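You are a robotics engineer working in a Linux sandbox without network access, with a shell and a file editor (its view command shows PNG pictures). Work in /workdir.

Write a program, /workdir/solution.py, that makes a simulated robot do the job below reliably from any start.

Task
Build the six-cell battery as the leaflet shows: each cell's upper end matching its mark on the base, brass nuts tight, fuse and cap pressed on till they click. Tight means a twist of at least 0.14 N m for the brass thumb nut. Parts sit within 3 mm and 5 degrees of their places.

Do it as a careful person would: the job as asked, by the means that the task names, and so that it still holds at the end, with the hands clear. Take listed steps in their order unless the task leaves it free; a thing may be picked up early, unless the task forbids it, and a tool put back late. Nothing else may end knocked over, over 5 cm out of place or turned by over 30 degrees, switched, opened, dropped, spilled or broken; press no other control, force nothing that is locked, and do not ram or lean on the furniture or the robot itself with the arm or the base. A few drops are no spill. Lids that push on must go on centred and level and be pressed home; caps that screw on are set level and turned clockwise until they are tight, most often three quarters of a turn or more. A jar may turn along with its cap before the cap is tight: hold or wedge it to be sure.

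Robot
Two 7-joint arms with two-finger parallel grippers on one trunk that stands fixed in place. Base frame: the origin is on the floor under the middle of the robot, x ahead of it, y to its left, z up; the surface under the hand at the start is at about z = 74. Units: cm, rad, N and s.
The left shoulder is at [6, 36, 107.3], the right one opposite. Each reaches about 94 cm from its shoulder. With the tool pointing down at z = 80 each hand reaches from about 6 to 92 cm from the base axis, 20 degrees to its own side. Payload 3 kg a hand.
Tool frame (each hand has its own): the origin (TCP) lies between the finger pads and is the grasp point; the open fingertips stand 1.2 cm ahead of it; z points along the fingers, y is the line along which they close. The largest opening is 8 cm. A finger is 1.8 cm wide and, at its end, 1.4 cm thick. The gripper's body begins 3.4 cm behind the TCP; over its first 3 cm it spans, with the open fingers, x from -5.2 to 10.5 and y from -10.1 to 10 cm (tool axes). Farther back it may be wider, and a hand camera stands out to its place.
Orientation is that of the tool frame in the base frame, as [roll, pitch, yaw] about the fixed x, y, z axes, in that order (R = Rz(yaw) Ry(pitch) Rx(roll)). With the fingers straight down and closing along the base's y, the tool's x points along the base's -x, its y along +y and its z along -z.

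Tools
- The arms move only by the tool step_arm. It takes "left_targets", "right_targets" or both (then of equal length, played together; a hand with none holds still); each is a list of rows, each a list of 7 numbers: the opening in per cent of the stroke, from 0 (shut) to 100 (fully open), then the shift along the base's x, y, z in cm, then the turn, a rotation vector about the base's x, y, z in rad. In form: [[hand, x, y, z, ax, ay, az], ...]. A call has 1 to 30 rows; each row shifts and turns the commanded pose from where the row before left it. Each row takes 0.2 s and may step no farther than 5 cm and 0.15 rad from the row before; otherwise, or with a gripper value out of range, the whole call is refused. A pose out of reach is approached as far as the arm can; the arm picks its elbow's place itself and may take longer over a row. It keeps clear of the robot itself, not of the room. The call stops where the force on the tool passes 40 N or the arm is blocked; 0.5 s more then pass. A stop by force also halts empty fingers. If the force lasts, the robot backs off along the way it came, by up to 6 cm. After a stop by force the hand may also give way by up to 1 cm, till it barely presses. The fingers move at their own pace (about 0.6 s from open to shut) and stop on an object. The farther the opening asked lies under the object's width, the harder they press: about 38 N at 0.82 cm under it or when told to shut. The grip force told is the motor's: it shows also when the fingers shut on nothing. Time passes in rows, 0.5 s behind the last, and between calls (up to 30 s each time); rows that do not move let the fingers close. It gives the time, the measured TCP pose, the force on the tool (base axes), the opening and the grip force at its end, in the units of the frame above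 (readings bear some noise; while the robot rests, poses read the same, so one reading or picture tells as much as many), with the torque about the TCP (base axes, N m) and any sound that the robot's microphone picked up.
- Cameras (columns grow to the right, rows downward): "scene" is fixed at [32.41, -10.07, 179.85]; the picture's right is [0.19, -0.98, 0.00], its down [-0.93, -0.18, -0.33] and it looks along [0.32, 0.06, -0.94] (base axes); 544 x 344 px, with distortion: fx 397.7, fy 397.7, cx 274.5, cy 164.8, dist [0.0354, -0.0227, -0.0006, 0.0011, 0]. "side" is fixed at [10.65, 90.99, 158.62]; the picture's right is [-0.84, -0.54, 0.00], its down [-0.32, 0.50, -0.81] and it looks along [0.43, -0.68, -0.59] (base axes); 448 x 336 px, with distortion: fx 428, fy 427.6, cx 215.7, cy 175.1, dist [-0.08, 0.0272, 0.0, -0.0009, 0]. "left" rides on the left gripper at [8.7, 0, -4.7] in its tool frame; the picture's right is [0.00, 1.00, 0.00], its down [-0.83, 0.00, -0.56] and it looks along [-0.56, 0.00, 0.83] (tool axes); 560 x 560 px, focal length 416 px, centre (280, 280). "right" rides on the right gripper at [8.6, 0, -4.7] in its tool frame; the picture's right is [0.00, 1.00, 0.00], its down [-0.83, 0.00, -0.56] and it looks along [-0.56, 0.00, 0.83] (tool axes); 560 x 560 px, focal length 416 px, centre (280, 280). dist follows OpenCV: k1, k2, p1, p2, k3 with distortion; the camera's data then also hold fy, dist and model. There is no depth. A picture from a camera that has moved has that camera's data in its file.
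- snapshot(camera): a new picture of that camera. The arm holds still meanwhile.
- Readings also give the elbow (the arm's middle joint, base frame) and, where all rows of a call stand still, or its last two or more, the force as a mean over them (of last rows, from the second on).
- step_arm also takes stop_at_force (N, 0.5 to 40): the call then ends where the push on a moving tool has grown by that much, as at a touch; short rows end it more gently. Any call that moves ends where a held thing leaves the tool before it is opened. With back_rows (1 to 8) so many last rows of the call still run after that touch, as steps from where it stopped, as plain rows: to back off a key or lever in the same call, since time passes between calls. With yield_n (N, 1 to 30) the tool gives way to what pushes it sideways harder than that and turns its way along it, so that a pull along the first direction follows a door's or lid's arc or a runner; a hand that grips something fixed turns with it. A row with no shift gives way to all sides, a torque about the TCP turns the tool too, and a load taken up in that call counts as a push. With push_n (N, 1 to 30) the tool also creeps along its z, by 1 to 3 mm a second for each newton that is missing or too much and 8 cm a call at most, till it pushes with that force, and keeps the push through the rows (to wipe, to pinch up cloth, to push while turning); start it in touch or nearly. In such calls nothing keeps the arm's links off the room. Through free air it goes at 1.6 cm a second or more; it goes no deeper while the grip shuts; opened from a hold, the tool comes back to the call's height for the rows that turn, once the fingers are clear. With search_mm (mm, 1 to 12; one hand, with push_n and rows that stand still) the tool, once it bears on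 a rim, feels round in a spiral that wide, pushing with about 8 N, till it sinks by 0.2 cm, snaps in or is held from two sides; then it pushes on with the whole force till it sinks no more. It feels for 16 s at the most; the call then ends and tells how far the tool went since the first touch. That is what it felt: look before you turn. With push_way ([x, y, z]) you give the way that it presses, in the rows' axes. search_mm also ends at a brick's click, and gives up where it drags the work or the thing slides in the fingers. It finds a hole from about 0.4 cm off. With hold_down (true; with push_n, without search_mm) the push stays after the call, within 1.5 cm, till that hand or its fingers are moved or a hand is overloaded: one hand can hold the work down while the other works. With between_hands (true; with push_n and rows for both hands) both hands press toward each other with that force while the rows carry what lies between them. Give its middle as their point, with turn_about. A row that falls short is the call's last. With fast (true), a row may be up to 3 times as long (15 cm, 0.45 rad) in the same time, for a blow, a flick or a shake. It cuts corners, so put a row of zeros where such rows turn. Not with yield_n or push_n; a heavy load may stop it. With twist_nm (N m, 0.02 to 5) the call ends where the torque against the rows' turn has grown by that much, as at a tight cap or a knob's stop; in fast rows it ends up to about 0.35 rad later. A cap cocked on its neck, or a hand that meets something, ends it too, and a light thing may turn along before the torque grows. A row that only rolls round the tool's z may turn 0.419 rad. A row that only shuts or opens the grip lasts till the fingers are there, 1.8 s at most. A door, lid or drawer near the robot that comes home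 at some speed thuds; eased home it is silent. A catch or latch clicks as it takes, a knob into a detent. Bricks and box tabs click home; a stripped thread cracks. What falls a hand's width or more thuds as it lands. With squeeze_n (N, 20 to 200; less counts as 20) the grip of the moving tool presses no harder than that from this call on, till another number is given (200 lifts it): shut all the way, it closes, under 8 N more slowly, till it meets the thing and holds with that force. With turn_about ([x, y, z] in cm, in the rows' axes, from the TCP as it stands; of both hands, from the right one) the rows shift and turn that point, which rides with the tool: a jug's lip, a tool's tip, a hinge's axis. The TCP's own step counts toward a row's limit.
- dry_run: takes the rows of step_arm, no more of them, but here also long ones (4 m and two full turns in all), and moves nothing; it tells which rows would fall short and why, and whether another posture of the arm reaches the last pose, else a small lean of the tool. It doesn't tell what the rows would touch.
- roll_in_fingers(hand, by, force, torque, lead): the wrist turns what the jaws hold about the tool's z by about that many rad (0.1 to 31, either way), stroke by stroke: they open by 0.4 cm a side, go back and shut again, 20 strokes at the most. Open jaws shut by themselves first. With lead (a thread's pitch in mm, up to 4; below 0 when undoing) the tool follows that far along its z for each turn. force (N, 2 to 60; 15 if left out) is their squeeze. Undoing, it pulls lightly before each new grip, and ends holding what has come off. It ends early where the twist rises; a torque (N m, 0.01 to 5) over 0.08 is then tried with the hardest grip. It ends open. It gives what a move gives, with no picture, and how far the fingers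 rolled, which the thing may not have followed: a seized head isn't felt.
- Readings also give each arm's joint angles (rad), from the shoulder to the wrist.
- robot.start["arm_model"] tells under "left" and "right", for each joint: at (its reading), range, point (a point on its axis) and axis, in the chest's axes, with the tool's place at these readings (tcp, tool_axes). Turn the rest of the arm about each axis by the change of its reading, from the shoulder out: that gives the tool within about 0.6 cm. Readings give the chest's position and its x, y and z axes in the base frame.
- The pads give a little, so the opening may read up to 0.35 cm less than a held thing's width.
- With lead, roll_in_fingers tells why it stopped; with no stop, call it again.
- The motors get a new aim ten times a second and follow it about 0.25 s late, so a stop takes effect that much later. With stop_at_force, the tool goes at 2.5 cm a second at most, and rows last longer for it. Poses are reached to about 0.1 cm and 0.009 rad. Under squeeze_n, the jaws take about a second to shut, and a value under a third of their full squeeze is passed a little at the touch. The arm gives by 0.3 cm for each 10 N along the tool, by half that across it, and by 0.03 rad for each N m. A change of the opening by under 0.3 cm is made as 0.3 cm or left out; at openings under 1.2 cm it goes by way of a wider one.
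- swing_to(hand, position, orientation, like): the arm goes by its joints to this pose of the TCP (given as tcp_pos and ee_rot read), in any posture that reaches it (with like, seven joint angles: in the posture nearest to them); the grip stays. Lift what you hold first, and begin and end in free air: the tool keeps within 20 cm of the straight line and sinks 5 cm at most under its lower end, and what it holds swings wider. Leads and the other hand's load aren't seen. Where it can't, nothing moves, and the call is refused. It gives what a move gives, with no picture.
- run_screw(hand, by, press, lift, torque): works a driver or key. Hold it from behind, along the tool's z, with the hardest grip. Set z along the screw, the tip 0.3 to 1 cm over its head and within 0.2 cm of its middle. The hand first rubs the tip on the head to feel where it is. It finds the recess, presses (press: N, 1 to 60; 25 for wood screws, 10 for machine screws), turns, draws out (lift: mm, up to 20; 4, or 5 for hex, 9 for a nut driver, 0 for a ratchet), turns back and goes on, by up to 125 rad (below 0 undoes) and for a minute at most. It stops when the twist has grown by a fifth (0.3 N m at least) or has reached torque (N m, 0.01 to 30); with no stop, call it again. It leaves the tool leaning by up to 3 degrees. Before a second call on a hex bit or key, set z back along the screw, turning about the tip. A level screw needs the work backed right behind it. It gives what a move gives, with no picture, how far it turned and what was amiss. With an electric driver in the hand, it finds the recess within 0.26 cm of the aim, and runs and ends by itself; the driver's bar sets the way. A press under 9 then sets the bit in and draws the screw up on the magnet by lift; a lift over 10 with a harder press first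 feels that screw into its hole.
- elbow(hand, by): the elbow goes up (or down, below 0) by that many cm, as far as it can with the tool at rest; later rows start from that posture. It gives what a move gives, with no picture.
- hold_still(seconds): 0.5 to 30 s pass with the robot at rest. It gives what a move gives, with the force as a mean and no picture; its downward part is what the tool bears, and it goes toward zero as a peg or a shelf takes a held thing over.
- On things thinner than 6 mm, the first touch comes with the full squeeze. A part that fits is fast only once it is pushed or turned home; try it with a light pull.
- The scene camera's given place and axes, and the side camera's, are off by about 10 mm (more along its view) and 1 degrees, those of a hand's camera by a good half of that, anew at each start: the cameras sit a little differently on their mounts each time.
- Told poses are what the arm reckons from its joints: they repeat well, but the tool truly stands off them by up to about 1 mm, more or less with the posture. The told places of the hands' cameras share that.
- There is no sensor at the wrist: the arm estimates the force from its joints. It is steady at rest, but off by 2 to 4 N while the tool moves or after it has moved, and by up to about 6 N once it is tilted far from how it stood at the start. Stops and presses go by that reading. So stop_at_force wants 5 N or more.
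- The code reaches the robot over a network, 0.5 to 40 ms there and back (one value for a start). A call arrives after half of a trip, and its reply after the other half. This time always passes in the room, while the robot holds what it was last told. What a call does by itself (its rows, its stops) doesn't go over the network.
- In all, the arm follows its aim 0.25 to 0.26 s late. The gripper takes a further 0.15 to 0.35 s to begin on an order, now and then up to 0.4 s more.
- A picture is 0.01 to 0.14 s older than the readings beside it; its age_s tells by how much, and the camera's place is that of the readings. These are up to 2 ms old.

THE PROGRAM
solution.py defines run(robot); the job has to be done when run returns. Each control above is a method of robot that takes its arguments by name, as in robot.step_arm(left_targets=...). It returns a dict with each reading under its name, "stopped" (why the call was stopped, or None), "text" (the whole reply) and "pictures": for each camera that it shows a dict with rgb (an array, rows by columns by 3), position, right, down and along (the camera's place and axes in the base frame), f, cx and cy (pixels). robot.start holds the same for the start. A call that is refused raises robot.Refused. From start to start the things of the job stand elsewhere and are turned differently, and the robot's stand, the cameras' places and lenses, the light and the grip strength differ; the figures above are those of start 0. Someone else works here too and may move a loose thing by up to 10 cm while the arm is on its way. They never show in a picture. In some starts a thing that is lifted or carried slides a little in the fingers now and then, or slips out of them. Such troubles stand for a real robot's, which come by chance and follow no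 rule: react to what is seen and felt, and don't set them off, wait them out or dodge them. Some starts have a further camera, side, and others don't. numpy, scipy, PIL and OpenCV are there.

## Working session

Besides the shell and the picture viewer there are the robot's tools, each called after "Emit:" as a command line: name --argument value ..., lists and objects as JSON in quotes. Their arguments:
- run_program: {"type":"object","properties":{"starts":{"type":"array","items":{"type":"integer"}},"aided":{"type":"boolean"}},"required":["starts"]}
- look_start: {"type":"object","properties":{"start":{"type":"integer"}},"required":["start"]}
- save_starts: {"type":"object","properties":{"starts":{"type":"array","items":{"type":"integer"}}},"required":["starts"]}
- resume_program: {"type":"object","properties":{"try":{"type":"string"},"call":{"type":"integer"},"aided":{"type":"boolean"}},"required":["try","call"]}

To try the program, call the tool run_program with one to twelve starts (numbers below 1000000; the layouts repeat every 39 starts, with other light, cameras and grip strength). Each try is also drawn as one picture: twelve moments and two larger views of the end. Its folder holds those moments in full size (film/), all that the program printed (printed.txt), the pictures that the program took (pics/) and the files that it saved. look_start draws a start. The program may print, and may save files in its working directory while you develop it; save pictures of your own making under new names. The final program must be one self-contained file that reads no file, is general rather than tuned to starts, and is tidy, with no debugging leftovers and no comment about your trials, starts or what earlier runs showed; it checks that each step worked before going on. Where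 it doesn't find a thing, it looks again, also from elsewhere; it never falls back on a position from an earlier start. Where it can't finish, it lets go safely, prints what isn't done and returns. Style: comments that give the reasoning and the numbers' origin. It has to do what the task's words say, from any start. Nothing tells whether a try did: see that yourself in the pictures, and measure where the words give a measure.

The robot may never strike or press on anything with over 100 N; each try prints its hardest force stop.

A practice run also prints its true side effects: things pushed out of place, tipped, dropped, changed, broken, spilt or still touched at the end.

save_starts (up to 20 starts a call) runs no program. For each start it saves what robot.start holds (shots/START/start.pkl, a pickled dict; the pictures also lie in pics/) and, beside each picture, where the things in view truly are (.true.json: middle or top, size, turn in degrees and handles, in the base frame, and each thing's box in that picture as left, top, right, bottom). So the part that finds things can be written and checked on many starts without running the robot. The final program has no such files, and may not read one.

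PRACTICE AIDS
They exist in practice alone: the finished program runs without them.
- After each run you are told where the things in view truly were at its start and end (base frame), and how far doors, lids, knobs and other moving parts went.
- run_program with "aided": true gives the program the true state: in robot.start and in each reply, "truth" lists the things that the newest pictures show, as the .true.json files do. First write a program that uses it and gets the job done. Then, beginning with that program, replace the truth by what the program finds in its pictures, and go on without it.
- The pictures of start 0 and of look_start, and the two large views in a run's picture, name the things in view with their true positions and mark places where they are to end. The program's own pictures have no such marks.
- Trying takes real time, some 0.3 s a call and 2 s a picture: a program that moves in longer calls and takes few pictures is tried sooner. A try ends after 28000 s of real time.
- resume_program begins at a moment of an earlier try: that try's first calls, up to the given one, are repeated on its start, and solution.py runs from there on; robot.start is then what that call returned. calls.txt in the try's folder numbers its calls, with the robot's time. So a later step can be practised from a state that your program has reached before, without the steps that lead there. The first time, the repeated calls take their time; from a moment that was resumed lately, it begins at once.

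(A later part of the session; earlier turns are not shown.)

```bash
cd /workdir && cat src/i_build.py src/z_run.py src/_dbg.py
```

```text
# ---------------------------------------------------------------------------
# Building the battery
# ---------------------------------------------------------------------------

# The posts' thread moves a nut by this much for each turn; a stroke uses most of the wrist's range.
PITCH, NUT_STROKE = 0.08, 300 * DEG
# The TCP over a nut's underside, so that the fingertips keep 2 mm off the cover, and the opening round it.
NUT_GRIP, NUT_OPENING = 1.4 * EZ, 3.0
# The task asks for 0.14 N m; half as much again allows for the robot's estimate of it.
TIGHT = 0.22
# Where a part is aimed when it didn't go in: off by most of the 1 mm that the chamfers catch, and
# first across the line of closing, which is the way that the camera looks and measures worst.
# Each row is for one hold: a part that is set down and taken afresh is known best.
AIMS = [[(0, 0), (0.09, 0), (-0.09, 0)], [(0, 0), (0, 0.09), (0, -0.09)], [(0, 0), (0.18, 0), (-0.18, 0)]]


class Job(Handling):
    def __init__(self, robot):
        super().__init__(robot)
        # Whether the bench has to be looked over, and whether this step's part has been let go in its place.
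        self.stale, self.released = True, False
        self.tight, self.misses = False, 0

    def locate(self, views, hidden_by=(), firm=False):
        """Measure the battery. Once the cover is on, it is the top that matters, not the base.

        firm takes its height and level as known, which leaves less doubt about its place."""
        battery = self.bench.battery
        covered = any(step.kind is COVER for step in STEPS[:self.done])
        shape = [prism for prism in battery.kind.shape if prism.high > 8.9 or not covered]
        hidden_by = [*hidden_by, *self.bench.hiding(battery)]
        guess = level((*battery.pose[:2, 3], TABLE), yaw_of(battery.pose))
        spread = np.array([1, 1, 0.002, 1e-4, 1e-4, 0.1] if firm else [1, 1, 0.5, 0.015, 0.015, 0.1])
        where, score = guess, 0.0
        for reaches in ((0.6, 0.3, 0.15, 0.07, 0.05), (1.8, 1.2, 0.6, 0.3, 0.15, 0.07, 0.05)):
            found = confirm(battery.kind, views, guess, spread * reaches[0], reaches, hidden_by,
                            guess @ pose((0, 0, 9 * covered)), shape)
            where, score = max((where, score), found, key=lambda fit: fit[1])
            if score > 2 * PRESENT:
                break
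        log('LOCATE', len(views), round(score, 2), round(score, 2), where[:3, 3], difference(battery.pose, where))  #DBG
        if score < PRESENT:
            raise Trouble('the battery is no longer where it was')
        battery.pose = where

    def height_of(self, step, where):
        """How high the higher foot of a part stands over the base's underside."""
        return apply(inverse(self.bench.battery.pose), step.feet(where))[:, 2].max()

    def put_on(self, arm, step):
        """Put the part in the hand in its place. False if that can't be done as it is held."""
        battery = self.bench.battery
        for aim in AIMS[self.misses % len(AIMS)]:
            # A small part that was not taken squarely from a flat top can't be measured well enough.
            put = (arm.load.square or step.kind not in SMALL) and self.bench.best_put(arm, step)
            log('PUT', arm.side, step.kind.name, aim, put)  #DBG
            if not put:
                return False
            spin, release = put

            def tool_at(z):
                tool = step.place(battery.pose, z, spin) @ inverse(arm.held)
                return shifted(tool, aim[0] * np.cross(tool[:3, 1], EZ) + aim[1] * tool[:3, 1])

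            over = max(step.mouth, POST_TOP) + 1.0
            views = self.views_from(arm, tool_at(over) @ pose((0, 0, -2.5)), 6)
            self.locate(views, firm=step.kind in SMALL)
            self.go(arm, tool_at(over))
            self.measure_load(arm)
            arm.move(tool_at(over))
            if not arm.move(tool_at(step.mouth + 0.45), pace=1, stop_at_force=8):
                continue
            # Part and battery are now in one picture, so the camera's errors are the same for both.
            self.locate([*views, self.measure_load(arm)], firm=step.kind in SMALL)
            arm.settle(tool_at(step.mouth + 0.45), step.feet(arm.held))
            log('AT', apply(inverse(battery.pose), step.feet(arm.pose @ arm.held)).ravel())  #DBG
            # The arm gives by 0.03 cm for each newton, so it is aimed that much past the seat.
            last = release if release > step.seat else step.seat - 0.03 * step.force - 0.1
            first = step.mouth - 2 * step.bite if step.kind.long else last
            self.rig.heard = ''
            arm.move(shifted(arm.aim, (first - step.mouth - 0.45) * EZ), pace=0.2, stop_at_force=step.force)
            # A strip that has missed a post swings in the fingers with hardly any force, so look.
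            self.measure_load(arm)
            height = self.height_of(step, arm.pose @ arm.held)
            log('IN', round(height, 2), 'snap' in self.rig.heard)  #DBG
            if height < step.mouth - step.bite or 'snap' in self.rig.heard:
                if step.kind.long:
                    now = self.height_of(step, arm.aim @ arm.held)
                    arm.move(shifted(arm.aim, (last - now) * EZ), pace=0.5, stop_at_force=step.force)
                    log('DOWN TO', round(self.height_of(step, arm.pose @ arm.held), 2))  #DBG
                self.released = True
                if step.kind is NUT:
                    # Of the 0.5 cm down to the cover, half is enough to have it safely on the thread.
                    arm.load = None
                    self.run_down(arm, self.stroke(arm, (arm.pose @ arm.held)[:3, 3], NUT_STROKE)[0], 0.2)
                self.let_go(arm)
                return True
            arm.move(shifted(arm.aim, 1.5 * EZ), pace=0.5)
        self.misses += 1
        return False

    def over_battery(self, step, z, arm=None, yaws=(0, 1, 2, 3), x=None):
        """The handiest arm and upright tool pose at a height over a step's place, clear of the posts."""
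        battery, relief = self.bench.battery.pose, self.bench.relief()
        options = []
        for other, k in itertools.product(self.arms, yaws):
            place = apply(battery, (step.x if x is None else x, 0, z))
            tool = pose(place, tool_axes(yaw_of(battery) + k * np.pi / 2))
            if other.might_reach(tool) and headroom(relief.wide, apply(tool, HAND)) > 0.1:
                turn_to = abs(other.wrist_turn(tool) - other.wrist_turn(other.aim))
                options.append((strain(other, tool) + 0.1 * turn_to + other.parked, other, tool))
        if not options:
            raise Trouble(f'no hand can get over the {step.kind.name}')
        return min(options, key=lambda option: option[0])[1:]

    def seen_on(self, step):
        """The pose in which this step's part is seen on the battery, or None."""
        battery, kind = self.bench.battery, step.kind
        arm, tool = self.over_battery(step, max(step.seat, 5) + 9.5, yaws=(1, 3) if kind in (FUSE, CAP) else (0, 2))
        arm.opening = STROKE
        views = self.views_from(arm, tool, 6)
        self.locate(views, Part(kind, step.place(battery.pose, step.seat)).solids(), kind in (FUSE, CAP))
        hidden_by = [prism.solid(battery.pose, -0.06) for prism in battery.kind.shape]
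        best = None, 0.0
        for z in np.arange(step.seat, step.mouth + 0.1, 0.4):
            guess = step.place(battery.pose, z)
            where, share = fit(kind.shape, views, guess, [0.1, 0.1, 0.3, 0.02, 0.05, 0.02 if kind.alike else 0.001],
                               (0.25, 0.12, 0.06), hidden_by, guess @ inverse(step.upright))
            # The battery is full of edges, so here the paint counts in full.
            best = max(best, (where, share * painted_share(kind, views, where, hidden_by)), key=lambda fit: fit[1])
            if best[1] > 1.9 * kind.floor:
                break
        log('SEEN', kind.name, round(best[1], 2), best[0] is not None and apply(inverse(battery.pose), step.feet(best[0])).ravel())  #DBG
        return best[0] if best[1] > 0.6 * kind.floor else None

    def press(self, step, where, force):
        """Push a part home with the shut fingertips, a strip at its higher end."""
        feet = apply(inverse(self.bench.battery.pose), step.feet(where))
        x = 4 * np.sign(feet[feet[:, 2].argmax(), 0]) if step.kind.long else step.x
        x = FUSE_X if step.kind is BOARD and x > 0 else x
        top = max(prism.high for prism in step.shape if np.abs(prism.points[:, 0] - x).min() < 1.1)
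        arm, tool = self.over_battery(step, top + TIP, yaws=(1, 3) if step.kind in (FUSE, CAP) else (0, 2), x=x)
        above = shifted(tool, (feet[:, 2].max() - step.seat + 0.8) * EZ)
        arm.opening = 0
        self.go(arm, above)
        arm.move(above, stop_at_force=8)
        arm.move(shifted(tool, -(0.03 * force + 0.1) * EZ), pace=0.2, stop_at_force=force)
        log('PRESSED', force, round(arm.pose[2, 3] - tool[2, 3], 2), 'snap' in self.rig.heard)  #DBG
        arm.move(above)

    def check(self, step):
        """Whether this step's part is in its place, after pressing it home if need be."""
        for force in (20, 28, 34, None):
            where = self.seen_on(step)
            if where is None:
                return False
            over = self.height_of(step, where) - step.seat
            over -= QUICK * (step.kind is NUT)  #DBG
            # A nut is tightened later, and the next strip pushes the link strip down.
            seated = over < {NUT: 0.42, LINK: 2.0}.get(step.kind, 0.22)
            if seated and (step.kind not in (FUSE, CAP) or 'snap' in self.rig.heard or force is None):
                return True
            if force and step.kind is NUT:
                self.screw_down(step, 0.25)
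            elif force:
                self.press(step, where, force)
        raise Failure(f'the {step.kind.name} stays {over:.1f} cm over its seat')

    def see_nut(self, arm, guess):
        """The nut between the open fingers: the middle of its underside."""
        view = arm.look()
        where, score = confirm(NUT, [view], pose(guess), [0.2, 0.2, 0.1, 0.003, 0.003, 0.001], (0.25, 0.12, 0.05, 0.03))
        log('NUT', round(score, 2), apply(inverse(self.bench.battery.pose), where[:3, 3]))  #DBG
        if score < 0.7 * PRESENT:
            raise Trouble('the nut is not where it was')
        # One view tells the height poorly, but the nut can't be under its seat.
        return np.maximum(where[:3, 3], (-np.inf, -np.inf, self.bench.battery.pose[2, 3] + NUT_SEAT))

    def grip_nut(self, arm, nut, angle, squeeze):
        """Shut the fingers on the nut, with the wrist turned back for a stroke of that angle."""
        arm.move(pose(nut + NUT_GRIP, arm.aim[:3, :3]))
        arm.move(pose(nut + NUT_GRIP, arm.upright(nut, angle / 2)))
        arm.grip(0, squeeze_n=squeeze)

    def stroke(self, arm, nut, angle, pace=0.41, twist=0.3):
        """Turn the nut in the fingers clockwise and open them.

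        Gives where the nut is then, and whether the twist stopped the stroke."""
        # 4 N from above make the thread catch. A row that only rolls the tool may turn 0.419 rad.
        arm.move(shifted(arm.aim, -0.12 * EZ))
        count = int(angle / pace) + 1
        before = arm.pose  #DBG
        free = arm.follow([arm.aim @ level((0, 0, 0), angle * (k + 1) / count) for k in range(count)], twist_nm=twist)
        log('STROKE', round(angle, 2), free, round(wrap(yaw_of(before) - yaw_of(arm.pose)), 2), arm.reading('gripper_force'))  #DBG
        arm.grip(NUT_OPENING)
        return self.see_nut(arm, nut - PITCH * angle / (2 * np.pi) * EZ), not free

    def run_down(self, arm, nut, depth):
        """Screw the nut between the open fingers so much further down its post.

        The lightest grip slips on a seated nut before the battery turns along."""
        count = int(depth / PITCH * 2 * np.pi / NUT_STROKE + 0.9)
        for _ in range(count):
            if QUICK: break  #DBG
            angle = min(depth / PITCH * 2 * np.pi / count, NUT_STROKE)
            self.grip_nut(arm, nut, angle, 20)
            nut, _ = self.stroke(arm, nut, angle)
        return nut

    def reach_for_nut(self, step):
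        """Bring open fingers round a nut on its post. Gives the arm, the nut's place and its gap over the cover."""
        where = self.seen_on(step)
        if where is None:
            raise Trouble('a nut was not seen on its post')
        arm, _ = self.over_battery(step, step.seat + 1.4)
        tool = pose(where[:3, 3] + NUT_GRIP, arm.upright(where[:3, 3], 0))
        arm.opening = NUT_OPENING
        self.go(arm, tool)
        arm.move(tool, pace=1, stop_at_force=8)
        return arm, self.see_nut(arm, where[:3, 3]), self.height_of(step, where) - step.seat

    def screw_down(self, step, gap):
        """Screw a nut down till about that gap is left under it."""
        arm, nut, now = self.reach_for_nut(step)
        self.run_down(arm, nut, now - gap)
        self.let_go(arm)

    def tighten(self, step):
        """Seat a nut, then turn it with the hardest grip till the twist has stopped the wrist twice.

        The strokes are short, as the battery may turn along from some 0.25 N m on. A weak grip
        slips at about that twist, so a nut that stays seated through all rounds is tight as well."""
        arm, nut, gap = self.reach_for_nut(step)
        nut, stops = self.run_down(arm, nut, gap + PITCH / 4), 0
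        for _ in range(6):
            self.grip_nut(arm, nut, 0, 200)
            nut, stopped = self.stroke(arm, nut, 0.7, 0.14, TIGHT)
            truth(self, 'nut')  #DBG
            stops += stopped
            if stops == 2:
                break
            if not stopped:
                nut = self.run_down(arm, nut, 0.8 * PITCH)
        self.let_go(arm)
        where = self.seen_on(step)
        if where is None or self.height_of(step, where) > step.seat + 0.12:
            raise Trouble('a nut did not come down on the cover')

    def tighten_nuts(self):
        """The stack rests on the cells, 2 cm inside the posts, so one nut alone would lever its far
        end up. Hence neither is tightened before the other is nearly down, and the first one again."""
        first, second = [step for step in STEPS if step.kind is NUT]
        if QUICK: self.tight = True; return True  #DBG
        self.screw_down(second, PITCH / 2)
        for step in (first, second, first):
            self.tighten(step)
        self.tight = True
        return True

    def fetch(self, step, parts):
        """One move toward having one of the parts in a hand."""
        pick = self.bench.next_pick(step, parts)
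        if not pick:
            raise Trouble(f'there is no way to take the {parts[0].kind.name}')
        _, arm, grasp = pick
        log('PICK', round(pick[0], 2), arm.side, grasp.part.kind.name)  #DBG
        if grasp.part.inspected:
            self.take(arm, grasp)
        else:
            self.inspect(arm, grasp)

    def set_aside(self, arm, step):
        spot = self.bench.staging_spot(arm, step)
        if not spot:
            raise Trouble(f'there is no room to set the {arm.load.kind.name} down')
        log('STAGE', round(spot[0], 2))  #DBG
        self.set_down(arm, spot[1])

    def holder(self):
        return next((arm for arm in self.arms if arm.load), None)

    def place_base(self):
        """One move toward having the base where both hands can work on it. True when it is."""
        if RESUME: return True  #DBG
        site = self.bench.better_site()
        if site and not site[1].part.inspected:
            self.inspect(*site[:2])
            return False
        if site:
            arm, grasp, tool = site
            self.take(arm, grasp)
            try:
                self.set_down(arm, tool)
            finally:
                self.stale = True
        return True

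    def clear_site(self):
        """One move toward having no part so near the base that the battery would hem it in."""
        if RESUME: return True  #DBG
        if self.holder():
            self.set_aside(self.holder(), None)
            return False
        parts = [part for part in self.bench.hemmed_in() if self.bench.any_pick(part, self.bench.relief(part))]
        if parts:
            self.fetch(None, parts)
        return not parts

    def advance(self):
        """One move toward the next step's part being in its place. True when it is."""
        step, arm = STEPS[self.done], self.holder()
        if self.released:
            if not self.check(step):
                self.released = False
                raise Trouble(f'the {step.kind.name} did not stay in its place')
            self.done, self.released, self.misses = self.done + 1, False, 0
            self.bench.battery.kind = BUILT[self.done]
            truth(self, step.kind.name)  #DBG
            return True
        if not arm:
            parts = [part for part in self.bench.loose if part.kind is step.kind]
            if not parts:
                raise Trouble(f'the {step.kind.name} was not found')
            # A toppled one comes first, before the battery grows and hems it in.
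            self.fetch(step, [part for part in parts if toppled(part.pose)] or parts)
        elif arm.load.kind is not step.kind or not self.put_on(arm, step):
            self.set_aside(arm, step)
        return False

    def persist(self, move):
        """Repeat a move until it says that it is done, looking the bench over after any trouble."""
        troubles = []
        for _ in range(40):
            checkpoint(self)  #DBG
            try:
                if self.stale:
                    self.survey(STEPS[self.done:][:self.released])
                    self.stale = False
                for arm in self.arms:
                    arm.straighten()
                if move():
                    return
            except (Trouble, self.rig.robot.Refused) as trouble:
                log('TROUBLE', trouble)  #DBG
                truth(self, 'all')  #DBG
                self.stale = True
                troubles.append(str(trouble))
                if len(troubles) > 7:
                    break
        raise Failure(troubles[-1] if troubles else 'the moves led nowhere')

    def build(self):
        self.persist(self.place_base)
        self.persist(self.clear_site)
        for step in STEPS[self.done:]:
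            if step.kind is FUSE and not self.tight:
                self.persist(self.tighten_nuts)
            self.persist(self.advance)

    def withdraw(self):
        """Set down whatever a hand still holds, and take both hands well clear."""
        for arm in sorted(self.arms, key=lambda arm: arm.parked):
            try:
                if arm.load:
                    self.set_aside(arm, None)
            except (Trouble, self.rig.robot.Refused) as trouble:
                print(f'While setting down: {trouble}.')
            arm.park()
def run(robot):
    robot = prepare(robot)  #DBG
    job = Job(robot)
    restore(job)  #DBG
    try:
        job.build()
        print('The battery is built.')
    except (Failure, robot.Refused) as failure:
        left = [step.kind.name for step in STEPS[job.done:]] + ['tightening the nuts'] * (not job.tight)
        print(f'Stopped because {failure}. Not done: {", ".join(left)}.')
    job.withdraw()
    truth(job, 'all')  #DBG
import pickle as _pickle, time as _time, re as _re
np.set_printoptions(precision=3, suppress=True, linewidth=200)
_T0 = _time.time()
_KEPT = []
def log(*a):
    with open('log.txt', 'a') as f:
        print(f'{_time.time()-_T0:6.1f}', *a, file=f)
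def brief(r, a=None):
    sides = [s for s in ('left', 'right') if a is None or s + '_targets' in a or a.get('hand') == s]
    t = r.get('text', '')
    extra = [l for l in t.split('\n') if not _re.match(r'(left|right)[_ ]|time_s|chest', l)]
    return f"t={r.get('time_s')} " + ' '.join(f"{s[0].upper()}{r.get(s+'_tcp_pos')} F{r.get(s+'_ft_force')} w{r.get(s+'_width')} J{np.round(r.get(s+'_joint angles'),1).tolist()}" for s in sides) + ' | ' + ' / '.join(extra)[:700]
def keep(arm, picture):
    _KEPT.append(dict(side=arm.side, pic={k: v for k, v in picture.items() if k != 'rgb'}, tool=arm.pose, width=arm.width, mount=arm.camera.mount.copy(), white=arm.camera.white))
    _pickle.dump(_KEPT, open('kept.pkl', 'wb'))
    log('    picture', len(_KEPT) - 1, arm.side)
QUICK = False
def report(job):
    b = job.bench
    log('FOUND', ' '.join(f"{p.kind.name[:5]}{np.round(p.middle,1)}t{tilt_of(p.pose)/DEG:.0f}s{getattr(p,'score',0):.2f}" for p in (b.battery, *b.loose)))
    _pickle.dump(dict(parts=[(p.kind.name, p.pose) for p in (b.battery, *b.loose)], room=b.room.__dict__,
                      cameras={a.side: (a.camera.mount, a.camera.white) for a in job.arms}), open(f'bench{job.surveys}.pkl', 'wb'))
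def truth(job, word):
    r = job.rig.robot.snapshot(camera='scene')
    if 'truth' in r:
        log('TRUTH', ' '.join(f"{t['name'].replace('battery ','').replace('lithium ','').replace('brass thumb ','')}{t['centre']}y{t.get('yaw',0):.0f}t{t.get('tilt')}" for t in r['truth'] if any(w in t['name'] for w in (('battery base', 'link', 'cell', 'contact', 'battery cover', 'brass', 'fuse', 'socket cap') if word == 'all' else (word.split()[-1], 'battery base')))))
class Counting:
    def __init__(self, robot, first=0):
        self._robot, self.calls, self.Refused, self.start = robot, first, robot.Refused, robot.start
        globals()["_T0"] = _time.time()
    def __getattr__(self, name):
        def call(**k):
            self.calls += 1
            if _time.time() - _T0 > LIMIT and not getattr(Counting, 'over', 0):
                Counting.over = 1
                raise Failure('out of real time')
            r = getattr(self._robot, name)(**k)
            if name == 'dry_run' and 'every row' not in r['text']: log('    DRY', r['text'][:200].replace('\n', ' '))
            return r
        return call
LIMIT = 1500
def _pack(p):
    return p and (BUILT.index(p.kind) if p.kind in BUILT else p.kind.name, {k: v for k, v in p.__dict__.items() if k != 'kind'})
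def _unpack(t):
    if not t: return None
    p = Part(BUILT[t[0]] if isinstance(t[0], int) else [k for k in KIT if k.name == t[0]][0], None)
    p.__dict__.update(t[1])
    return p
def checkpoint(job):
    b, n = job.bench, job.rig.robot.calls
    if b.room is None: return
    log('STATE', n, job.done)
    _pickle.dump(dict(job={k: v for k, v in job.__dict__.items() if k not in ('rig', 'arms', 'bench')}, heard=job.rig.heard[-2000:],
        battery=_pack(b.battery), loose=[_pack(p) for p in b.loose], blocked=b.blocked, room=f'bench{job.surveys}.pkl',
        arms=[dict(opening=a.opening, camera=a.camera.__dict__, load=_pack(a.load), held=a.held, biases=a.biases, aim=a.aim) for a in job.arms]), open(f'state{n}.pkl', 'wb'))
def prepare(robot):
    robot = Counting(robot, RESUME[1] if RESUME else 0)
    if RESUME:
        l, r = robot.snapshot(camera='left'), robot.snapshot(camera='right')
        robot.start = {**robot.hold_still(seconds=0.5), 'pictures': {**l['pictures'], **r['pictures']}}
    return robot
def restore(job):
    if not RESUME: return
    folder, n = RESUME
    s = _pickle.load(open(f'{folder}/state{n}.pkl', 'rb')); b = job.bench
    job.__dict__.update(s['job']); job.rig.heard = s['heard']
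    b.battery, b.loose, b.blocked = _unpack(s['battery']), [_unpack(t) for t in s['loose']], s['blocked']
    b.room = Room.__new__(Room); b.room.__dict__ = _pickle.load(open(f"{folder}/{s['room']}", 'rb'))['room']
    for a, t in zip(job.arms, s['arms']):
        a.opening, a.load, a.held, a.biases = t["opening"], _unpack(t["load"]), t["held"], t["biases"] if len(t["biases"]) > 1 else a.biases
        a.aim = a.pose if t["aim"] is None or distance(t["aim"][:3, 3], a.pose[:3, 3]) > 0.3 else t["aim"]; a.camera.__dict__.update(t['camera'])
        if a.load and a.load.kind in BUILT: a.load = b.battery
    report(job)
    return job
RESUME = None
```

```bash
cd /workdir && cat src/c_parts.py src/d_find.py
```

```text
# ---------------------------------------------------------------------------
# The kit, as measured in close-up pictures. In each part's frame z is up from its
# underside, and x runs along the battery.
# ---------------------------------------------------------------------------

TABLE = 74.0


class Kind:
    """A kind of part: its prisms, the main body first.

    alike: how many turns about its z look the same (0 if it is round).
    sign: the prism that gives it away from above.
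    floor: the least score that counts as a find; a clear view scores twice that."""

    def __init__(self, name, shape, alike, sign=0, floor=0.36):
        self.name, self.shape, self.alike, self.sign, self.floor = name, shape, alike, sign, floor
        self.faces = [prism.faces(0.25) for prism in shape]
        self.surface = np.vstack(self.faces)[:, :3]
        self.middle = np.r_[shape[0].corners.mean(0), (shape[0].low + shape[0].high) / 2]
        self.corners = self.surface[ConvexHull(self.surface).vertices]
        self.long = np.ptp(self.surface[:, 0]) > 10

    def lie(self, where):
        """The part's pose in the frame of the side that it rests on: its own frame if it is upright.

        Otherwise that frame's origin is under its middle, and its top points along x, or down."""
        up = where[2, :3]
        if not toppled(where):
            return np.eye(4)
        side = unit(up * (1, 1, 0))
        if self.alike:
            side = np.sign(side) * np.eye(3)[np.abs(side).argmax()]
        axes = turn(np.pi * EX) if up[2] < -0.7 else np.array([EZ, np.cross(side, EZ), side])
        return pose(-np.r_[axes[:2] @ self.middle, (self.corners @ axes[2]).min()], axes)

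    def rest_frame(self, where):
        return where @ inverse(self.lie(where))

    def flat(self, where, height=None):
        """The nearest pose that rests flat on a side: at a height, or with the middle where it is."""
        lie = self.lie(where)
        frame = level(apply(where, self.middle), yaw_of(self.rest_frame(where))) @ pose(-apply(lie, self.middle))
        return (frame if height is None else at_height(frame, height)) @ lie

    def over_table(self, where):
        return shifted(where, max(TABLE - apply(where, self.corners)[:, 2].min(), 0) * EZ)

    def lies(self):
        """The ways to rest: upright, on a side, upside down. The fuse looks the same on both faces."""
        turns = [0 * EX, np.pi / 2 * EY, *[np.pi / 2 * EX] * bool(self.alike), *[np.pi * EX] * (self is not FUSE)]
        return [self.lie(pose(axes=turn(rotvec))) for rotvec in turns]

    def turned(self, where, rotvec):
        """The pose turned about the part's middle, in the axes of its rest frame."""
        return where @ pose(self.middle, turn(rotvec @ self.lie(where)[:3, :3])) @ pose(-self.middle)


def toppled(where):
    return where[2, 2] < 0.7


POST_X, POST_TOP, NUT_SEAT = 8.2, 10.8, 10.0
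CELL_X = np.arange(6) * 2.4 - 6
MARK_Y = -2.0
SOCKET_X, FUSE_X = -4.0, 3.2
POST_HOLES = [circle(0.56, (x, 0)) for x in (-POST_X, POST_X)]
POSTS = [rod('metal', 0.5, 1.0, POST_TOP - 0.1, (x, 0)) for x in (-POST_X, POST_X)]


def cell(name, bottom, top):
    return Kind(name, [rod('green', 2.1, 1.1, 5.9), rod(bottom, 2.1, 0.08, 1.1), rod(top, 2.1, 5.9, 6.9),
                       rod(top, 1.9, 6.95, 7.0, rims=[circle(0.96)])], 0, sign=2, floor=0.24)


BASE = Kind('base', [Prism('orange', 19.2, 5.2, 0.2, 1.0, 0.6,
                           rims=[outline(1.8, 0.9, 0, (x, MARK_Y)) for x in CELL_X]), *POSTS], 1)
LINK = Kind('link strip', [Prism('blue', 18, 2.8, 0, 0.6, 0.3, rims=[
    *POST_HOLES, *[outline(3.8, 1.2, 0.45, (x, 0)) for x in (-4.8, 0, 4.8)]])], 2)
BLACK = Kind('black holder', [Prism('black', 18, 2.8, 0, 1.2, 0.3, rims=[
    *POST_HOLES, *[circle(2.17, (x, 0)) for x in CELL_X]])], 2)
GREY = Kind('grey holder', [Prism('grey', 18, 2.8, 0, 1.2, 0.3, rims=[
    *POST_HOLES, *[circle(1.58, (x, 0)) for x in CELL_X]])], 2)
BOARD = Kind('contact board', [
    Prism('green', 18, 2.8, 0, 0.2, 0.3, rims=[*POST_HOLES, *[outline(0.84, 1.4, 0, (x, 0)) for x in (-6.4, 6.4)]]),
    Prism('brass', 1.6, 0.84, 0.2, 2.0, 0.05, (SOCKET_X, 0), spacing=0.15),
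    Prism('black', 3.6, 1.4, 0.2, 1.7, 0.1, (FUSE_X, 0))], 1, floor=0.3)
COVER = Kind('cover', [Prism('orange', 18.4, 3.2, 0, 1.0, 0.5, rims=[
    *POST_HOLES, outline(1.72, 0.95, 0, (SOCKET_X, 0)), outline(3.76, 1.52, 0, (FUSE_X, 0))])], 1)
# Cells are named for the end that is up: red is plus, black is minus.
PLUS, MINUS = cell('plus cell', 'black', 'red'), cell('minus cell', 'red', 'black')
NUT = Kind('nut', [rod('brass', 1.98, 0.38, 1.12, spacing=0.15),
                   rod('brass', 1.3, 0, 0.38, spacing=0.15, under=[circle(0.61)]),
                   rod('brass', 1.88, 1.14, 1.2, rims=[circle(0.61)], spacing=0.1)], 0)
CAP = Kind('cap', [Prism('red', 2.15, 1.35, 0.03, 1.56, 0.17, spacing=0.12, under=[outline(1.7, 0.92, spacing=0.12)])],
           2, floor=0.42)
# The fuse is described lying flat, with its blades along +y; FUSE_UP stands it on its body's foot.
FUSE = Kind('fuse', [Prism('purple', 2.85, 1.95, 0.03, 0.87, 0.05, (0, -0.6), spacing=0.15),
                     *[Prism('metal', 0.8, 1.2, 0.39, 0.51, 0, (x, 1.0), spacing=0.15) for x in (-0.8, 0.8)]], 1)
FUSE_UP = pose(axes=turn(-np.pi / 2 * EX)) @ pose((0, -0.4, -0.45))
CELLS, SMALL = (PLUS, MINUS), (NUT, CAP, FUSE)
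# Tall parts come first: knowing them tells which views of the others are hidden.
KIT = (*CELLS, LINK, BLACK, GREY, BOARD, COVER, *SMALL)


class Part:
    def __init__(self, kind, where):
        self.kind, self.pose = kind, where
        # Whether it has been measured from close by, and found to lie flat.
        self.inspected, self.square = False, False

    @property
    def middle(self):
        return apply(self.pose, self.kind.middle)

    @property
    def points(self):
        return apply(self.pose, self.kind.surface)

    def solids(self, margin=0.1):
        shape = [rod(None, 2.1, 0, 7)] if self.kind in CELLS else self.kind.shape
        return [prism.solid(self.pose, margin) for prism in shape]

    def gap(self, points):
        """The least distance from this part's surface to any of the points."""
        return np.min(cKDTree(self.points).query(points)[0])
# ---------------------------------------------------------------------------
# Finding the parts
# ---------------------------------------------------------------------------

# Maps of the bench: rows run along x, columns along y.
MAP_CORNER, MAP_STEP, MAP_SIZE = np.array([24.0, -63.0]), 0.3, (290, 440)
MAP_XY = MAP_CORNER + MAP_STEP * np.moveaxis(np.indices(MAP_SIZE), 0, -1)
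# Parts lie on the table, on 0.6 cm boards, or (strips) on the tray's 1.4 cm rails.
SHELVES = (0, 0.6, 1.4)


def on_plane(view, image, corner, down, rows):
    """A view's image as it would lie on a plane: rows along down, columns along y."""
    camera = np.array([[view.f, 0, view.centre[0]], [0, view.f, view.centre[1]], [0, 0, 1]])
    plane = np.column_stack([MAP_STEP * EY, MAP_STEP * down, corner - view.pose[:3, 3]])
    return cv2.warpPerspective(image, camera @ view.pose[:3, :3].T @ plane, (MAP_SIZE[1], rows),
                               flags=cv2.INTER_LINEAR | cv2.WARP_INVERSE_MAP)


def past_hand(view):
    """An image that is 1 where the view looks past the fingers and what they hold."""
    pixels = np.stack(np.meshgrid(*[np.linspace(3, n - 4, 70) for n in view.size]), -1)
    free = view.sees(view.pose[:3, 3] + 30 * view.ray(pixels)).astype(np.float32)
    return cv2.resize(cv2.erode(free, np.ones((3, 3))), tuple(view.size))


def paint_maps(views, paint, heights):
    """For each height over the table, the share of the views that see the paint at each place."""
    sums = np.zeros((len(heights), *MAP_SIZE, 2), np.float32)
    for view in views:
        free = past_hand(view)
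        image = np.dstack([likeness(view.rgb / view.camera.white, paint) * free, free])
        sums += [on_plane(view, image, np.r_[MAP_CORNER, TABLE + height], EX, MAP_SIZE[0]) for height in heights]
    return sums[..., 0] / np.maximum(sums[..., 1], 2)


def proposals(kind, views, count, lie=np.eye(4)):
    """The poses, likeliest first, where the part's sign fills its patch and ends round it."""
    sign = 0 if toppled(lie) else kind.sign
    points = apply(lie, kind.faces[sign][:, :3])
    length, width, height = np.ptp(points, axis=0)
    shelves = SHELVES[:3 if kind.long else 2]
    # The sides show the same paint, so the patch is fullest a little under the top.
    images = paint_maps(views, kind.shape[sign].paint, np.add(shelves, points[:, 2].max() - 0.3 * height))
    half = int(length / 2 / MAP_STEP) + 5
    x, y = np.mgrid[-half:half + 1, -half:half + 1] * MAP_STEP
    best, found = np.zeros(MAP_SIZE, np.float32), np.zeros((*MAP_SIZE, 2))
    for yaw in np.arange(0, np.pi, 1.3 / length) if kind.alike or toppled(lie) else [0]:
        along, across = x * np.cos(yaw) + y * np.sin(yaw), y * np.cos(yaw) - x * np.sin(yaw)
        outside = np.maximum(np.abs(along) - length / 2, np.abs(across) - width / 2)
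        patch, ring = outside < 0, (outside > 0.4) & (outside < 1.2)
        kernel = patch / patch.sum() - ring / ring.sum()
        if kind is GREY:
            # Furniture may be the same grey, but has no row of holes.
            holes = np.hypot(along[..., None] - CELL_X, across[..., None]).min(-1) < 0.7
            kernel += 0.7 * (patch / patch.sum() - holes / holes.sum())
        for shelf, image in zip(shelves, images):
            score = cv2.filter2D(image, -1, kernel)
            found[score > best] = shelf, yaw
            best = np.maximum(best, score)
    floor = max(0.08, 0.3 * best.max())
    while count and best.max() > floor:
        peak = np.unravel_index(best.argmax(), MAP_SIZE)
        shelf, yaw = found[peak]
        yield level((*MAP_XY[peak], TABLE + shelf), yaw) @ pose(-apply(lie, kind.middle) * (1, 1, 0)) @ lie, best[peak]
        cv2.circle(best, (int(peak[1]), int(peak[0])), int((1.3 + length / 4) / MAP_STEP), 0, -1)
        count -= 1


def painted_share(kind, views, where, hidden_by=()):
    """How much of the part's surface shows its own paint, if the part is there."""
    shares = [np.zeros(1)]
    solids = [prism.solid(where, -0.04) for prism in kind.shape]
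    for k, faces in enumerate(kind.faces):
        faces = faces[::len(kind.surface) // 400 + 1]
        points, normals = apply(where, faces[:, :3]), faces[:, 3:] @ where[:3, :3].T
        for view in views:
            seen = points[np.sum(unit(view.pose[:3, 3] - points) * normals, axis=1) > 0.3]
            seen = seen[view.sees(seen, [*solids[:k], *solids[k + 1:], *hidden_by])]
            if len(seen):
                shares.append(likeness(view.colours(view.project(seen)[None]), kind.shape[k].paint)[0])
    return float(np.concatenate(shares).mean())


# Scores of confirm: bare table gets under 0.15, a part that is plainly in view over 0.6.
PRESENT, PLAIN = 0.22, 0.6


def confirm(kind, views, guess, spread, reaches, hidden_by=(), frame=None, shape=None):
    """Fit a part that is known to be near the guess: its pose, and a score from 0 to 1.

    From close by, glare may cover a whole face, so the paint only makes half of the score."""
    where, share = fit(shape or kind.shape, views, guess, spread, reaches, hidden_by, frame)
    return where, share * (1 + painted_share(kind, views, where, hidden_by)) / 2


def best_views(kind, views, where, hidden_by=(), count=5):
    """The views that show a part largest and whole."""
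    points = apply(where, kind.surface[::len(kind.surface) // 30])
    merit = [view.sees(points, hidden_by).mean() ** 2 / distance(view.pose[:3, 3], where[:3, 3]) for view in views]
    return [views[k] for k in np.argsort(merit)[::-1][:count] if merit[k] > 0.2 * max(merit)]


def starting_poses(kind, guess):
    """Where to start a fit: flat, as guessed, a shelf higher or lower, turned, or leaning on some edge."""
    flat = kind.flat(guess)
    guesses = [guess] if tilt_of(kind.rest_frame(guess)) < 0.02 else [guess, flat][::1 if kind.long else -1]
    guesses += [shifted(flat, EZ * z) for z in (-0.6, 0.6) if kind.rest_frame(flat)[2, 3] + z > TABLE - 0.4]
    if kind in (LINK, BLACK, GREY, BOARD, COVER):
        guesses += [kind.turned(flat, EX * roll) for roll in (0.3, -0.3, 0.6, -0.6)]
    if kind in CELLS and toppled(guess):
        guesses += [flat @ pose(EZ * z) for z in (-0.8, 0.8)]
    if kind in (CAP, FUSE) or kind is NUT and toppled(guess):
        guesses += [kind.turned(flat, EZ * yaw) for yaw in (0.8, -0.8, 1.6)]
    if kind in SMALL:
        guesses += [kind.turned(flat, turn(EZ * bearing) @ EX * 0.5) for bearing in np.arange(6) * np.pi / 3]
    return guesses


def match(kind, views, guess, reach, hidden_by=(), thorough=True):
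    """The part's pose within reach cm of a guess, and a score from 0 to 1 for edges and paint.

    Edges that run side by side are easily taken for each other, so the lean stays fixed
    while the search is wide, and a thorough search starts from several guesses."""
    views = best_views(kind, views, guess, hidden_by)
    best = guess, 0.0
    if not views:
        return best
    sideways = abs(guess[2, 2]) < 0.7
    spin = 0.3 if kind.alike or sideways else 0.001
    tip = 0.1 if kind in KIT and (kind not in CELLS or sideways) else 0.003
    for start in starting_poses(kind, guess)[:None if thorough else 1]:
        rough = fit(kind.shape, views, start, [reach] * 3 + [1e-4, 2 * tip if kind.long else 1e-4, spin],
                    reach * np.array([1, 0.6, 0.35]), hidden_by, kind.rest_frame(start))[0]
        for flip in (0, np.pi)[:1 + (kind.alike == 1 or sideways)]:
            where = kind.turned(rough, flip * EZ)
            where, share = fit(kind.shape, views, where, [0.2, 0.2, 0.2, tip, tip, spin], (0.15, 0.07), hidden_by,
                               kind.rest_frame(where))
            # Lying flat is by far the commonest, so a lean has to earn its place.
            score = share * painted_share(kind, views, where, hidden_by) * (1 - 0.2 * tilt_of(kind.rest_frame(where)))
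            if kind in (NUT, CAP):
                # Their hollow undersides add edges that have to be found, and are the proof of a lie.
                score *= 1 + 0.12 * np.mean([unit(where[:3, 3] - view.pose[:3, 3]) @ where[:3, 2] > 0.25 for view in views])
            best = max(best, (where, score), key=lambda result: result[1])
        if best[1] > 2 * kind.floor and not sideways:
            break
    return best


def likeliest_lie(kind, views, where, hidden_by):
    """The pose of a small part, which from afar looks much the same on any of its sides."""
    frame = kind.rest_frame(kind.flat(where))
    frame[:2, 3] = apply(where, kind.middle)[:2]
    found = [match(kind, views, frame @ pose(-apply(lie, kind.middle) * (1, 1, 0)) @ lie, 0.4, hidden_by)
             for lie in kind.lies()]
    log('LIES', [(round(tilt_of(w) / DEG), round(s, 2)) for w, s in found])  #DBG
    return max(found, key=lambda result: result[1] * (1 - 0.05 * toppled(result[0])))[0]


def hiding(parts, place):
    """The solids of the tall parts that may stand between a camera and a place."""
    return [solid for part in parts
            if part.points[:, 2].max() > TABLE + 5 and 1.5 < distance(part.middle[:2], place[:2]) < 18
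            for solid in part.solids()]


def search(kind, views, count, known, last_seen=(), lie=np.eye(4)):
    """Up to count parts of a kind that lie in that way and are not among the known ones."""
    if count < 1:
        return []
    guesses = []
    for guess, contrast in [*[(where, 1.0) for where in last_seen], *proposals(kind, views, count + 8, lie)]:
        middle = apply(guess, kind.middle)
        if all(part.gap(middle) > 1.1 for part in known):
            hidden_by = hiding(known, middle)
            share = painted_share(kind, best_views(kind, views, guess, hidden_by), guess, hidden_by)
            if share > 0.15:
                guesses.append((share * contrast, guess, hidden_by))
    guesses = sorted(guesses, key=lambda guess: -guess[0])[:count + 2]
    found = []
    for thorough in (False, True)[bool(toppled(lie)):]:
        for k, (_, guess, hidden_by) in enumerate(guesses):
            clear = [j for j, (_, score) in enumerate(found) if score > 2 * kind.floor]
            if len(clear) < count and k not in clear:
                found[k:k + 1] = [match(kind, views, guess, 1.0 if kind.long else 0.5, hidden_by, thorough)]
    parts = []
    for where, score in sorted(found, key=lambda result: -result[1]):
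        part = Part(kind, kind.over_table(where))
        part.score = score  #DBG
        if score > kind.floor and all(other.gap(part.middle) > 1.1 for other in parts):
            parts.append(part)
    return parts[:count]
```

```bash
cd /workdir && ./lg 037_start58 | grep -v "picture\|    +\|DRY" | cut -c1-260 | tail -n +60 | head -90; ./lg 037_start58 | grep -n "stopped\|Stopped\|force stop" | cut -c1-400 | head -20
```

```text
 222.1 ==== TOPPLE nut
 222.1 STATE 221 0
 227.9 LIES [(1, (0.82)), (86, (0.7)), (177, (0.65))]
 227.9 INSPECT nut 0.84 [74.959  1.834 73.967] 1 [-0.128 -0.024 -0.039  0.003  0.02  -0.   ]
 228.0 STATE 231 0
 231.8 TAKE left nut 0.32 cost 0.8 lean 23 True [ 0.27   0.022  0.     0.     0.    -0.   ]
 233.0 GRIP 1.9 1.95
 233.6 TROUBLE the nut slipped out of the fingers
 234.0 TRUTH base[53.7, -0.4, 79.4]y-21t0 link strip[58.9, 21.2, 75.7]y-86t0 black cell holder[70.8, 22.0, 76.0]y-86t0 grey cell holder[52.9, 20.8, 76.0]y-86t0 contact board[43.2, 21.5, 75.0]y86t0 cover[64.9, 21.6, 75.9]y-86t0 cell[79.2, -22.0, 77.5]y-28t0 cel
 234.0 STATE 243 0
 257.5 SURVEYED
 284.5 FOUND base[53.6 -0.4 74.6]t0s0.69 plus [ 79.1 -22.   77.5]t0s0.76 plus [ 47.4 -33.2  77.5]t0s0.68 plus [69.4 -4.9 77.5]t0s0.51 minus[ 67.8 -25.6  78.1]t0s0.57 minus[ 67.8 -20.4  78.1]t0s0.56 minus[ 73.  -15.2  78.1]t0s0.49 link [59.  21.2 75.7]t3s0.93 b
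 298.3 LIES [(1, (0.77)), (86, (0.5)), (177, (0.58))]
 298.3 INSPECT nut 0.79 [ 38.896 -19.306  74.023] 1 [ 0.007 -0.112 -0.02  -0.026 -0.068  0.001]
 298.4 STATE 363 0
 305.4 TAKE left nut 0.66 cost 0.8 lean 23 True [ 0.281  0.124 -0.     0.     0.    -0.   ]
 306.6 GRIP 1.88 1.95
 308.4 HELD nut 0.46 28 [-0.059 -0.189 -0.079 -0.044  0.013 -0.   ]
 308.4 STATE 413 0
 313.7 TRUTH base[53.7, -0.4, 79.4]y-21t0 nut[77.6, 3.4, 74.6]y140t180 nut[45.2, -6.1, 75.0]y-91t90
 313.7 ---- RECOVER
 313.7 STATE 419 0
 334.7 SURVEYED
 358.0 FOUND base[53.7 -0.4 74.6]t0s0.78 plus [ 79.1 -22.   77.5]t0s0.65 plus [ 47.4 -33.2  77.5]t0s0.58 plus [69.5 -4.9 77.5]t0s0.54 minus[ 73.  -15.2  78.1]t0s0.54 minus[ 67.8 -20.4  78.1]t0s0.49 minus[ 67.8 -25.6  78.2]t0s0.49 link [58.9 21.3 75.7]t3s0.91 b
 367.6 LIES [(4, (0.33)), (90, (0.63)), (153, (0.34))]
 367.6 INSPECT nut 0.66 [45.922 -6.035 74.921] 90 [ 1.065 -0.025  0.93  -2.032 -0.452  1.923]
 367.7 STATE 468 0
 370.0 TAKE left nut 0.5 cost 0.7 lean 39 True [ 0.009 -0.016  0.02   0.001  0.    -0.   ]
 371.0 GRIP 1.86 1.9789364560734322
 372.2 HELD nut 0.61 0 [ 0.004 -0.006 -0.073  0.    -0.    -0.   ]
 372.2 STATE 476 0
 373.3 STAGE 1.52
 375.7 HELD nut 0.64 0 [ 0.003 -0.006 -0.005 -0.     0.    -0.   ]
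 376.3 DOWN nut [ 48.021 -19.945  74.   ] -151
 377.2 TRUTH base[53.7, -0.4, 79.4]y-21t0 nut[77.6, 3.4, 74.6]y140t180 nut[48.1, -19.8, 74.6]y15t0
 377.2 STATE 484 0
 381.8 LIES [(2, (0.82)), (96, (0.48)), (176, (0.6))]
 381.8 INSPECT nut 0.85 [ 47.893 -19.764  74.064] 2 [ 0.023 -0.22   0.064  0.003 -0.026 -0.   ]
 381.8 STATE 492 0
 381.8 ==== TOPPLE cap
 381.8 STATE 492 0
 387.0 LIES [(1, (0.88)), (93, (0.31)), (87, (0.52)), (179, (0.72))]
 387.0 INSPECT cap 0.89 [ 48.004 -14.33   73.997] 1 [ 0.089 -0.127  0.025 -0.009 -0.001  0.003]
 387.0 STATE 510 0
 389.2 TAKE left cap 0.92 cost 0.8 lean 23 True [-0.008  0.049  0.001 -0.     0.     0.   ]
 390.1 GRIP 2.04 2.15
 391.2 HELD cap 0.89 0 [-0.001 -0.     0.098 -0.    -0.    -0.001]
 391.2 STATE 529 0
 394.4 TRUTH base[53.7, -0.4, 79.4]y-21t0 red socket cap[56.0, -17.3, 75.3]y60t90
 394.4 STATE 534 0
 415.8 SURVEYED
 441.0 FOUND base[53.7 -0.4 74.6]t0s0.71 plus [ 79.1 -22.   77.5]t0s0.74 plus [ 47.4 -33.2  77.4]t0s0.61 plus [69.4 -4.9 77.6]t0s0.60 minus[ 67.8 -20.4  78.1]t0s0.53 minus[ 67.8 -25.6  78.1]t0s0.50 minus[ 73.  -15.2  78.1]t0s0.48 link [59.  21.2 75.7]t3s0.91 b
 450.6 LIES [(4, (0.73)), (91, (0.37)), (88, (1.07)), (176, (0.58))]
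 450.6 INSPECT cap 0.97 [ 55.412 -16.826  75.269] 88 [ 0.094  0.647  0.805  1.487  0.011 -0.016]
 450.7 STATE 592 0
 453.2 TAKE left cap 0.87 cost 3.1 lean 23 True [ 0.025  0.    -0.083 -0.    -0.     0.   ]
 454.3 GRIP 2.06 2.15
 455.5 HELD cap 0.81 0 [ 0.012  0.001  0.147  0.    -0.     0.003]
 455.5 STATE 615 0
 463.9 TRUTH base[53.7, -0.4, 79.4]y-21t0 red socket cap[48.9, -8.0, 74.8]y-90t180
 463.9 ---- RECOVER
 463.9 STATE 621 0
 473.3 SWING REFUSED
 483.5 SWING REFUSED
 486.1 SURVEYED
 506.9 FOUND base[53.8 -0.5 74.6]t0s0.72 plus [ 79.1 -22.   77.5]t0s0.71 plus [69.4 -4.9 77.6]t0s0.49 plus [ 47.4 -33.2  77.5]t0s0.48 minus[ 73.  -15.2  78.1]t0s0.55 minus[ 67.8 -25.6  78.1]t0s0.55 minus[ 67.8 -20.4  78.1]t0s0.51 link [59.  21.2 75.8]t3s0.87 b
 514.6 LIES [(0, (0.9)), (91, (0.49)), (92, (0.32)), (180, (0.98))]
 514.6 INSPECT cap 0.88 [48.777 -8.021 75.646] 180 [-0.031 -0.024  1.604  3.117 -0.019 -0.027]
 514.6 STATE 671 0
 518.3 TAKE left cap 0.37 cost 0.7 lean 39 True [ 0.06  -0.026 -0.    -0.     0.     0.001]
 519.5 GRIP 1.32 1.3500000000000003
 520.0 TROUBLE the cap slipped out of the fingers
 520.5 TRUTH base[53.7, -0.4, 79.4]y-21t0 link strip[58.9, 21.2, 75.7]y-86t0 black cell holder[70.8, 22.0, 76.0]y-86t0 grey cell holder[52.9, 20.8, 76.0]y-86t0 contact board[43.2, 21.5, 75.0]y86t0 cover[64.9, 21.6, 75.9]y-86t0 cell[79.2, -22.0, 77.5]y-28t0 cel
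 520.5 STATE 681 0
 541.1 SURVEYED
 564.5 FOUND base[53.6 -0.4 74.6]t0s0.66 plus [ 79.1 -22.   77.5]t0s0.76 plus [ 47.4 -33.2  77.5]t0s0.67 plus [69.4 -4.9 77.6]t0s0.50 minus[ 67.8 -25.6  78.1]t0s0.57 minus[ 67.8 -20.4  78.1]t0s0.55 minus[ 73.  -15.2  78.1]t0s0.49 link [59.  21.2 75.7]t3s0.94 b
 572.8 LIES [(1, (0.96)), (91, (0.55)), (87, (0.35)), (180, (1.03))]
 572.8 INSPECT cap 0.93 [48.481 -7.895 75.653] 180 [-0.044 -0.022  1.649  3.14   0.001  0.002]
 572.8 STATE 730 0
 576.5 TAKE left cap 0.37 cost 0.7 lean 39 True [ 0.075 -0.02  -0.    -0.     0.    -0.   ]
 577.6 GRIP 1.32 1.3500000000000003
 579.0 HELD cap 1.42 0 [-0.    -0.009 -0.162 -0.    -0.     0.007]
 579.0 STATE 740 0
 580.3 STAGE 1.39
 583.4 HELD cap 0.86 0 [ 0.     0.013 -0.01   0.    -0.    -0.003]
 584.4 DOWN cap [40.037 -9.146 75.075] 0
 585.7 TRUTH base[53.7, -0.4, 79.4]y-21t0 red socket cap[40.0, -9.6, 75.1]y-91t90
 585.7 STATE 748 0
 589.6 LIES [(3, (0.4)), (90, (0.88)), (86, (0.3)), (175, (0.3))]
 589.7 INSPECT cap 0.88 [40.062 -8.777 75.166] 90 [-0.091  0.017 -0.369 -0.002 -0.007  0.004]
176: 179.2     +'left': 3, 'stop_at_force': 6} t=238.7 L[47.59, -13.24, 76.38] F[0.6, 0.4, 1.3] w2.04 J[0.4, 0.9, 0.3, 1.8, -1.8, -0.0, 1.3] | stopped in row 3 (left hand): the force on the tool changed by as much as was asked; the commanded pose now lies on the row's line, as far along as the tool got
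269: 233.6     +'left': 3} t=322.4 L[75.06, 2.04, 79.16] F[0.7, -0.2, -0.9] w0.0 J[0.2, 1.0, 0.3, 1.5, 0.1, 0.4, -0.8] | stopped in row 3 (left hand): the held thing left the tool; the commanded pose is now the measured one
591: 519.5     +'left': 1, 'squeeze_n': 200} t=733.0 L[48.64, -8.65, 75.76] F[0.7, 2.2, 3.8] w1.32 J[0.5, 1.1, 0.6, 1.3, -0.8, 1.6, -0.3] / stopped in row 1 (left hand): the force on the tool passed its limit at 40 N (the readings are from after the stop); the commanded pose is now the measured one
593: 520.0     +'left': 3} t=733.8 L[48.69, -8.6, 78.09] F[1.8, 3.8, -0.7] w0.0 J[0.5, 1.1, 0.6, 1.3, -0.8, 1.6, -0.3] / stopped in row 3 (left hand): the held thing left the tool; the commanded pose is now the measured one
802: 706.5     +'right': 2, 'stop_at_force': 8} t=976.6 R[64.09, -20.07, 81.78] F[1.8, -2.5, 0.1] w1.18 J[0.0, 1.3, 0.0, 0.8, 0.6, 2.1, 0.6] / stopped in row 2 (right hand): the force on the tool changed by as much as was asked; the commanded pose now lies on the row's line, as far along as the tool got
864: 771.6     +'right': 4, 'stop_at_force': 7} t=1064.5 R[67.4, -14.0, 77.47] F[-0.8, -1.6, -0.8] w3.18 J[0.3, 0.9, 0.3, 1.6, -1.0, 1.1, -0.6] / stopped in row 4 (right hand): the force on the tool changed by as much as was asked; the commanded pose now lies on the row's line, as far along as the tool got
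1078: 978.5     +'right': 2, 'stop_at_force': 8} t=1353.5 R[64.38, -20.03, 81.77] F[2.5, -2.4, 0.6] w1.5 J[0.1, 1.3, -0.0, 0.8, 0.6, 2.1, 0.6] / stopped in row 2 (right hand): the force on the tool changed by as much as was asked; the commanded pose now lies on the row's line, as far along as the tool got
1140:1039.4     +'right': 4, 'stop_at_force': 7} t=1441.3 R[63.32, -19.42, 76.54] F[0.0, -1.9, 1.0] w2.7 J[0.3, 0.6, -0.0, 2.1, -1.1, 0.3, -1.3] / stopped in row 4 (right hand): the force on the tool changed by as much as was asked; the commanded pose now lies on the row's line, as far along as the tool got
1203:1095.1     +'right': 4, 'stop_at_force': 7} t=1521.7 R[62.27, -18.83, 76.72] F[-0.5, -0.3, 4.8] w3.34 J[1.3, 1.0, -0.8, 2.2, 0.2, -0.1, -1.6] / stopped in row 4 (right hand): the force on the tool changed by as much as was asked; the commanded pose now lies on the row's line, as far along as the tool got
```

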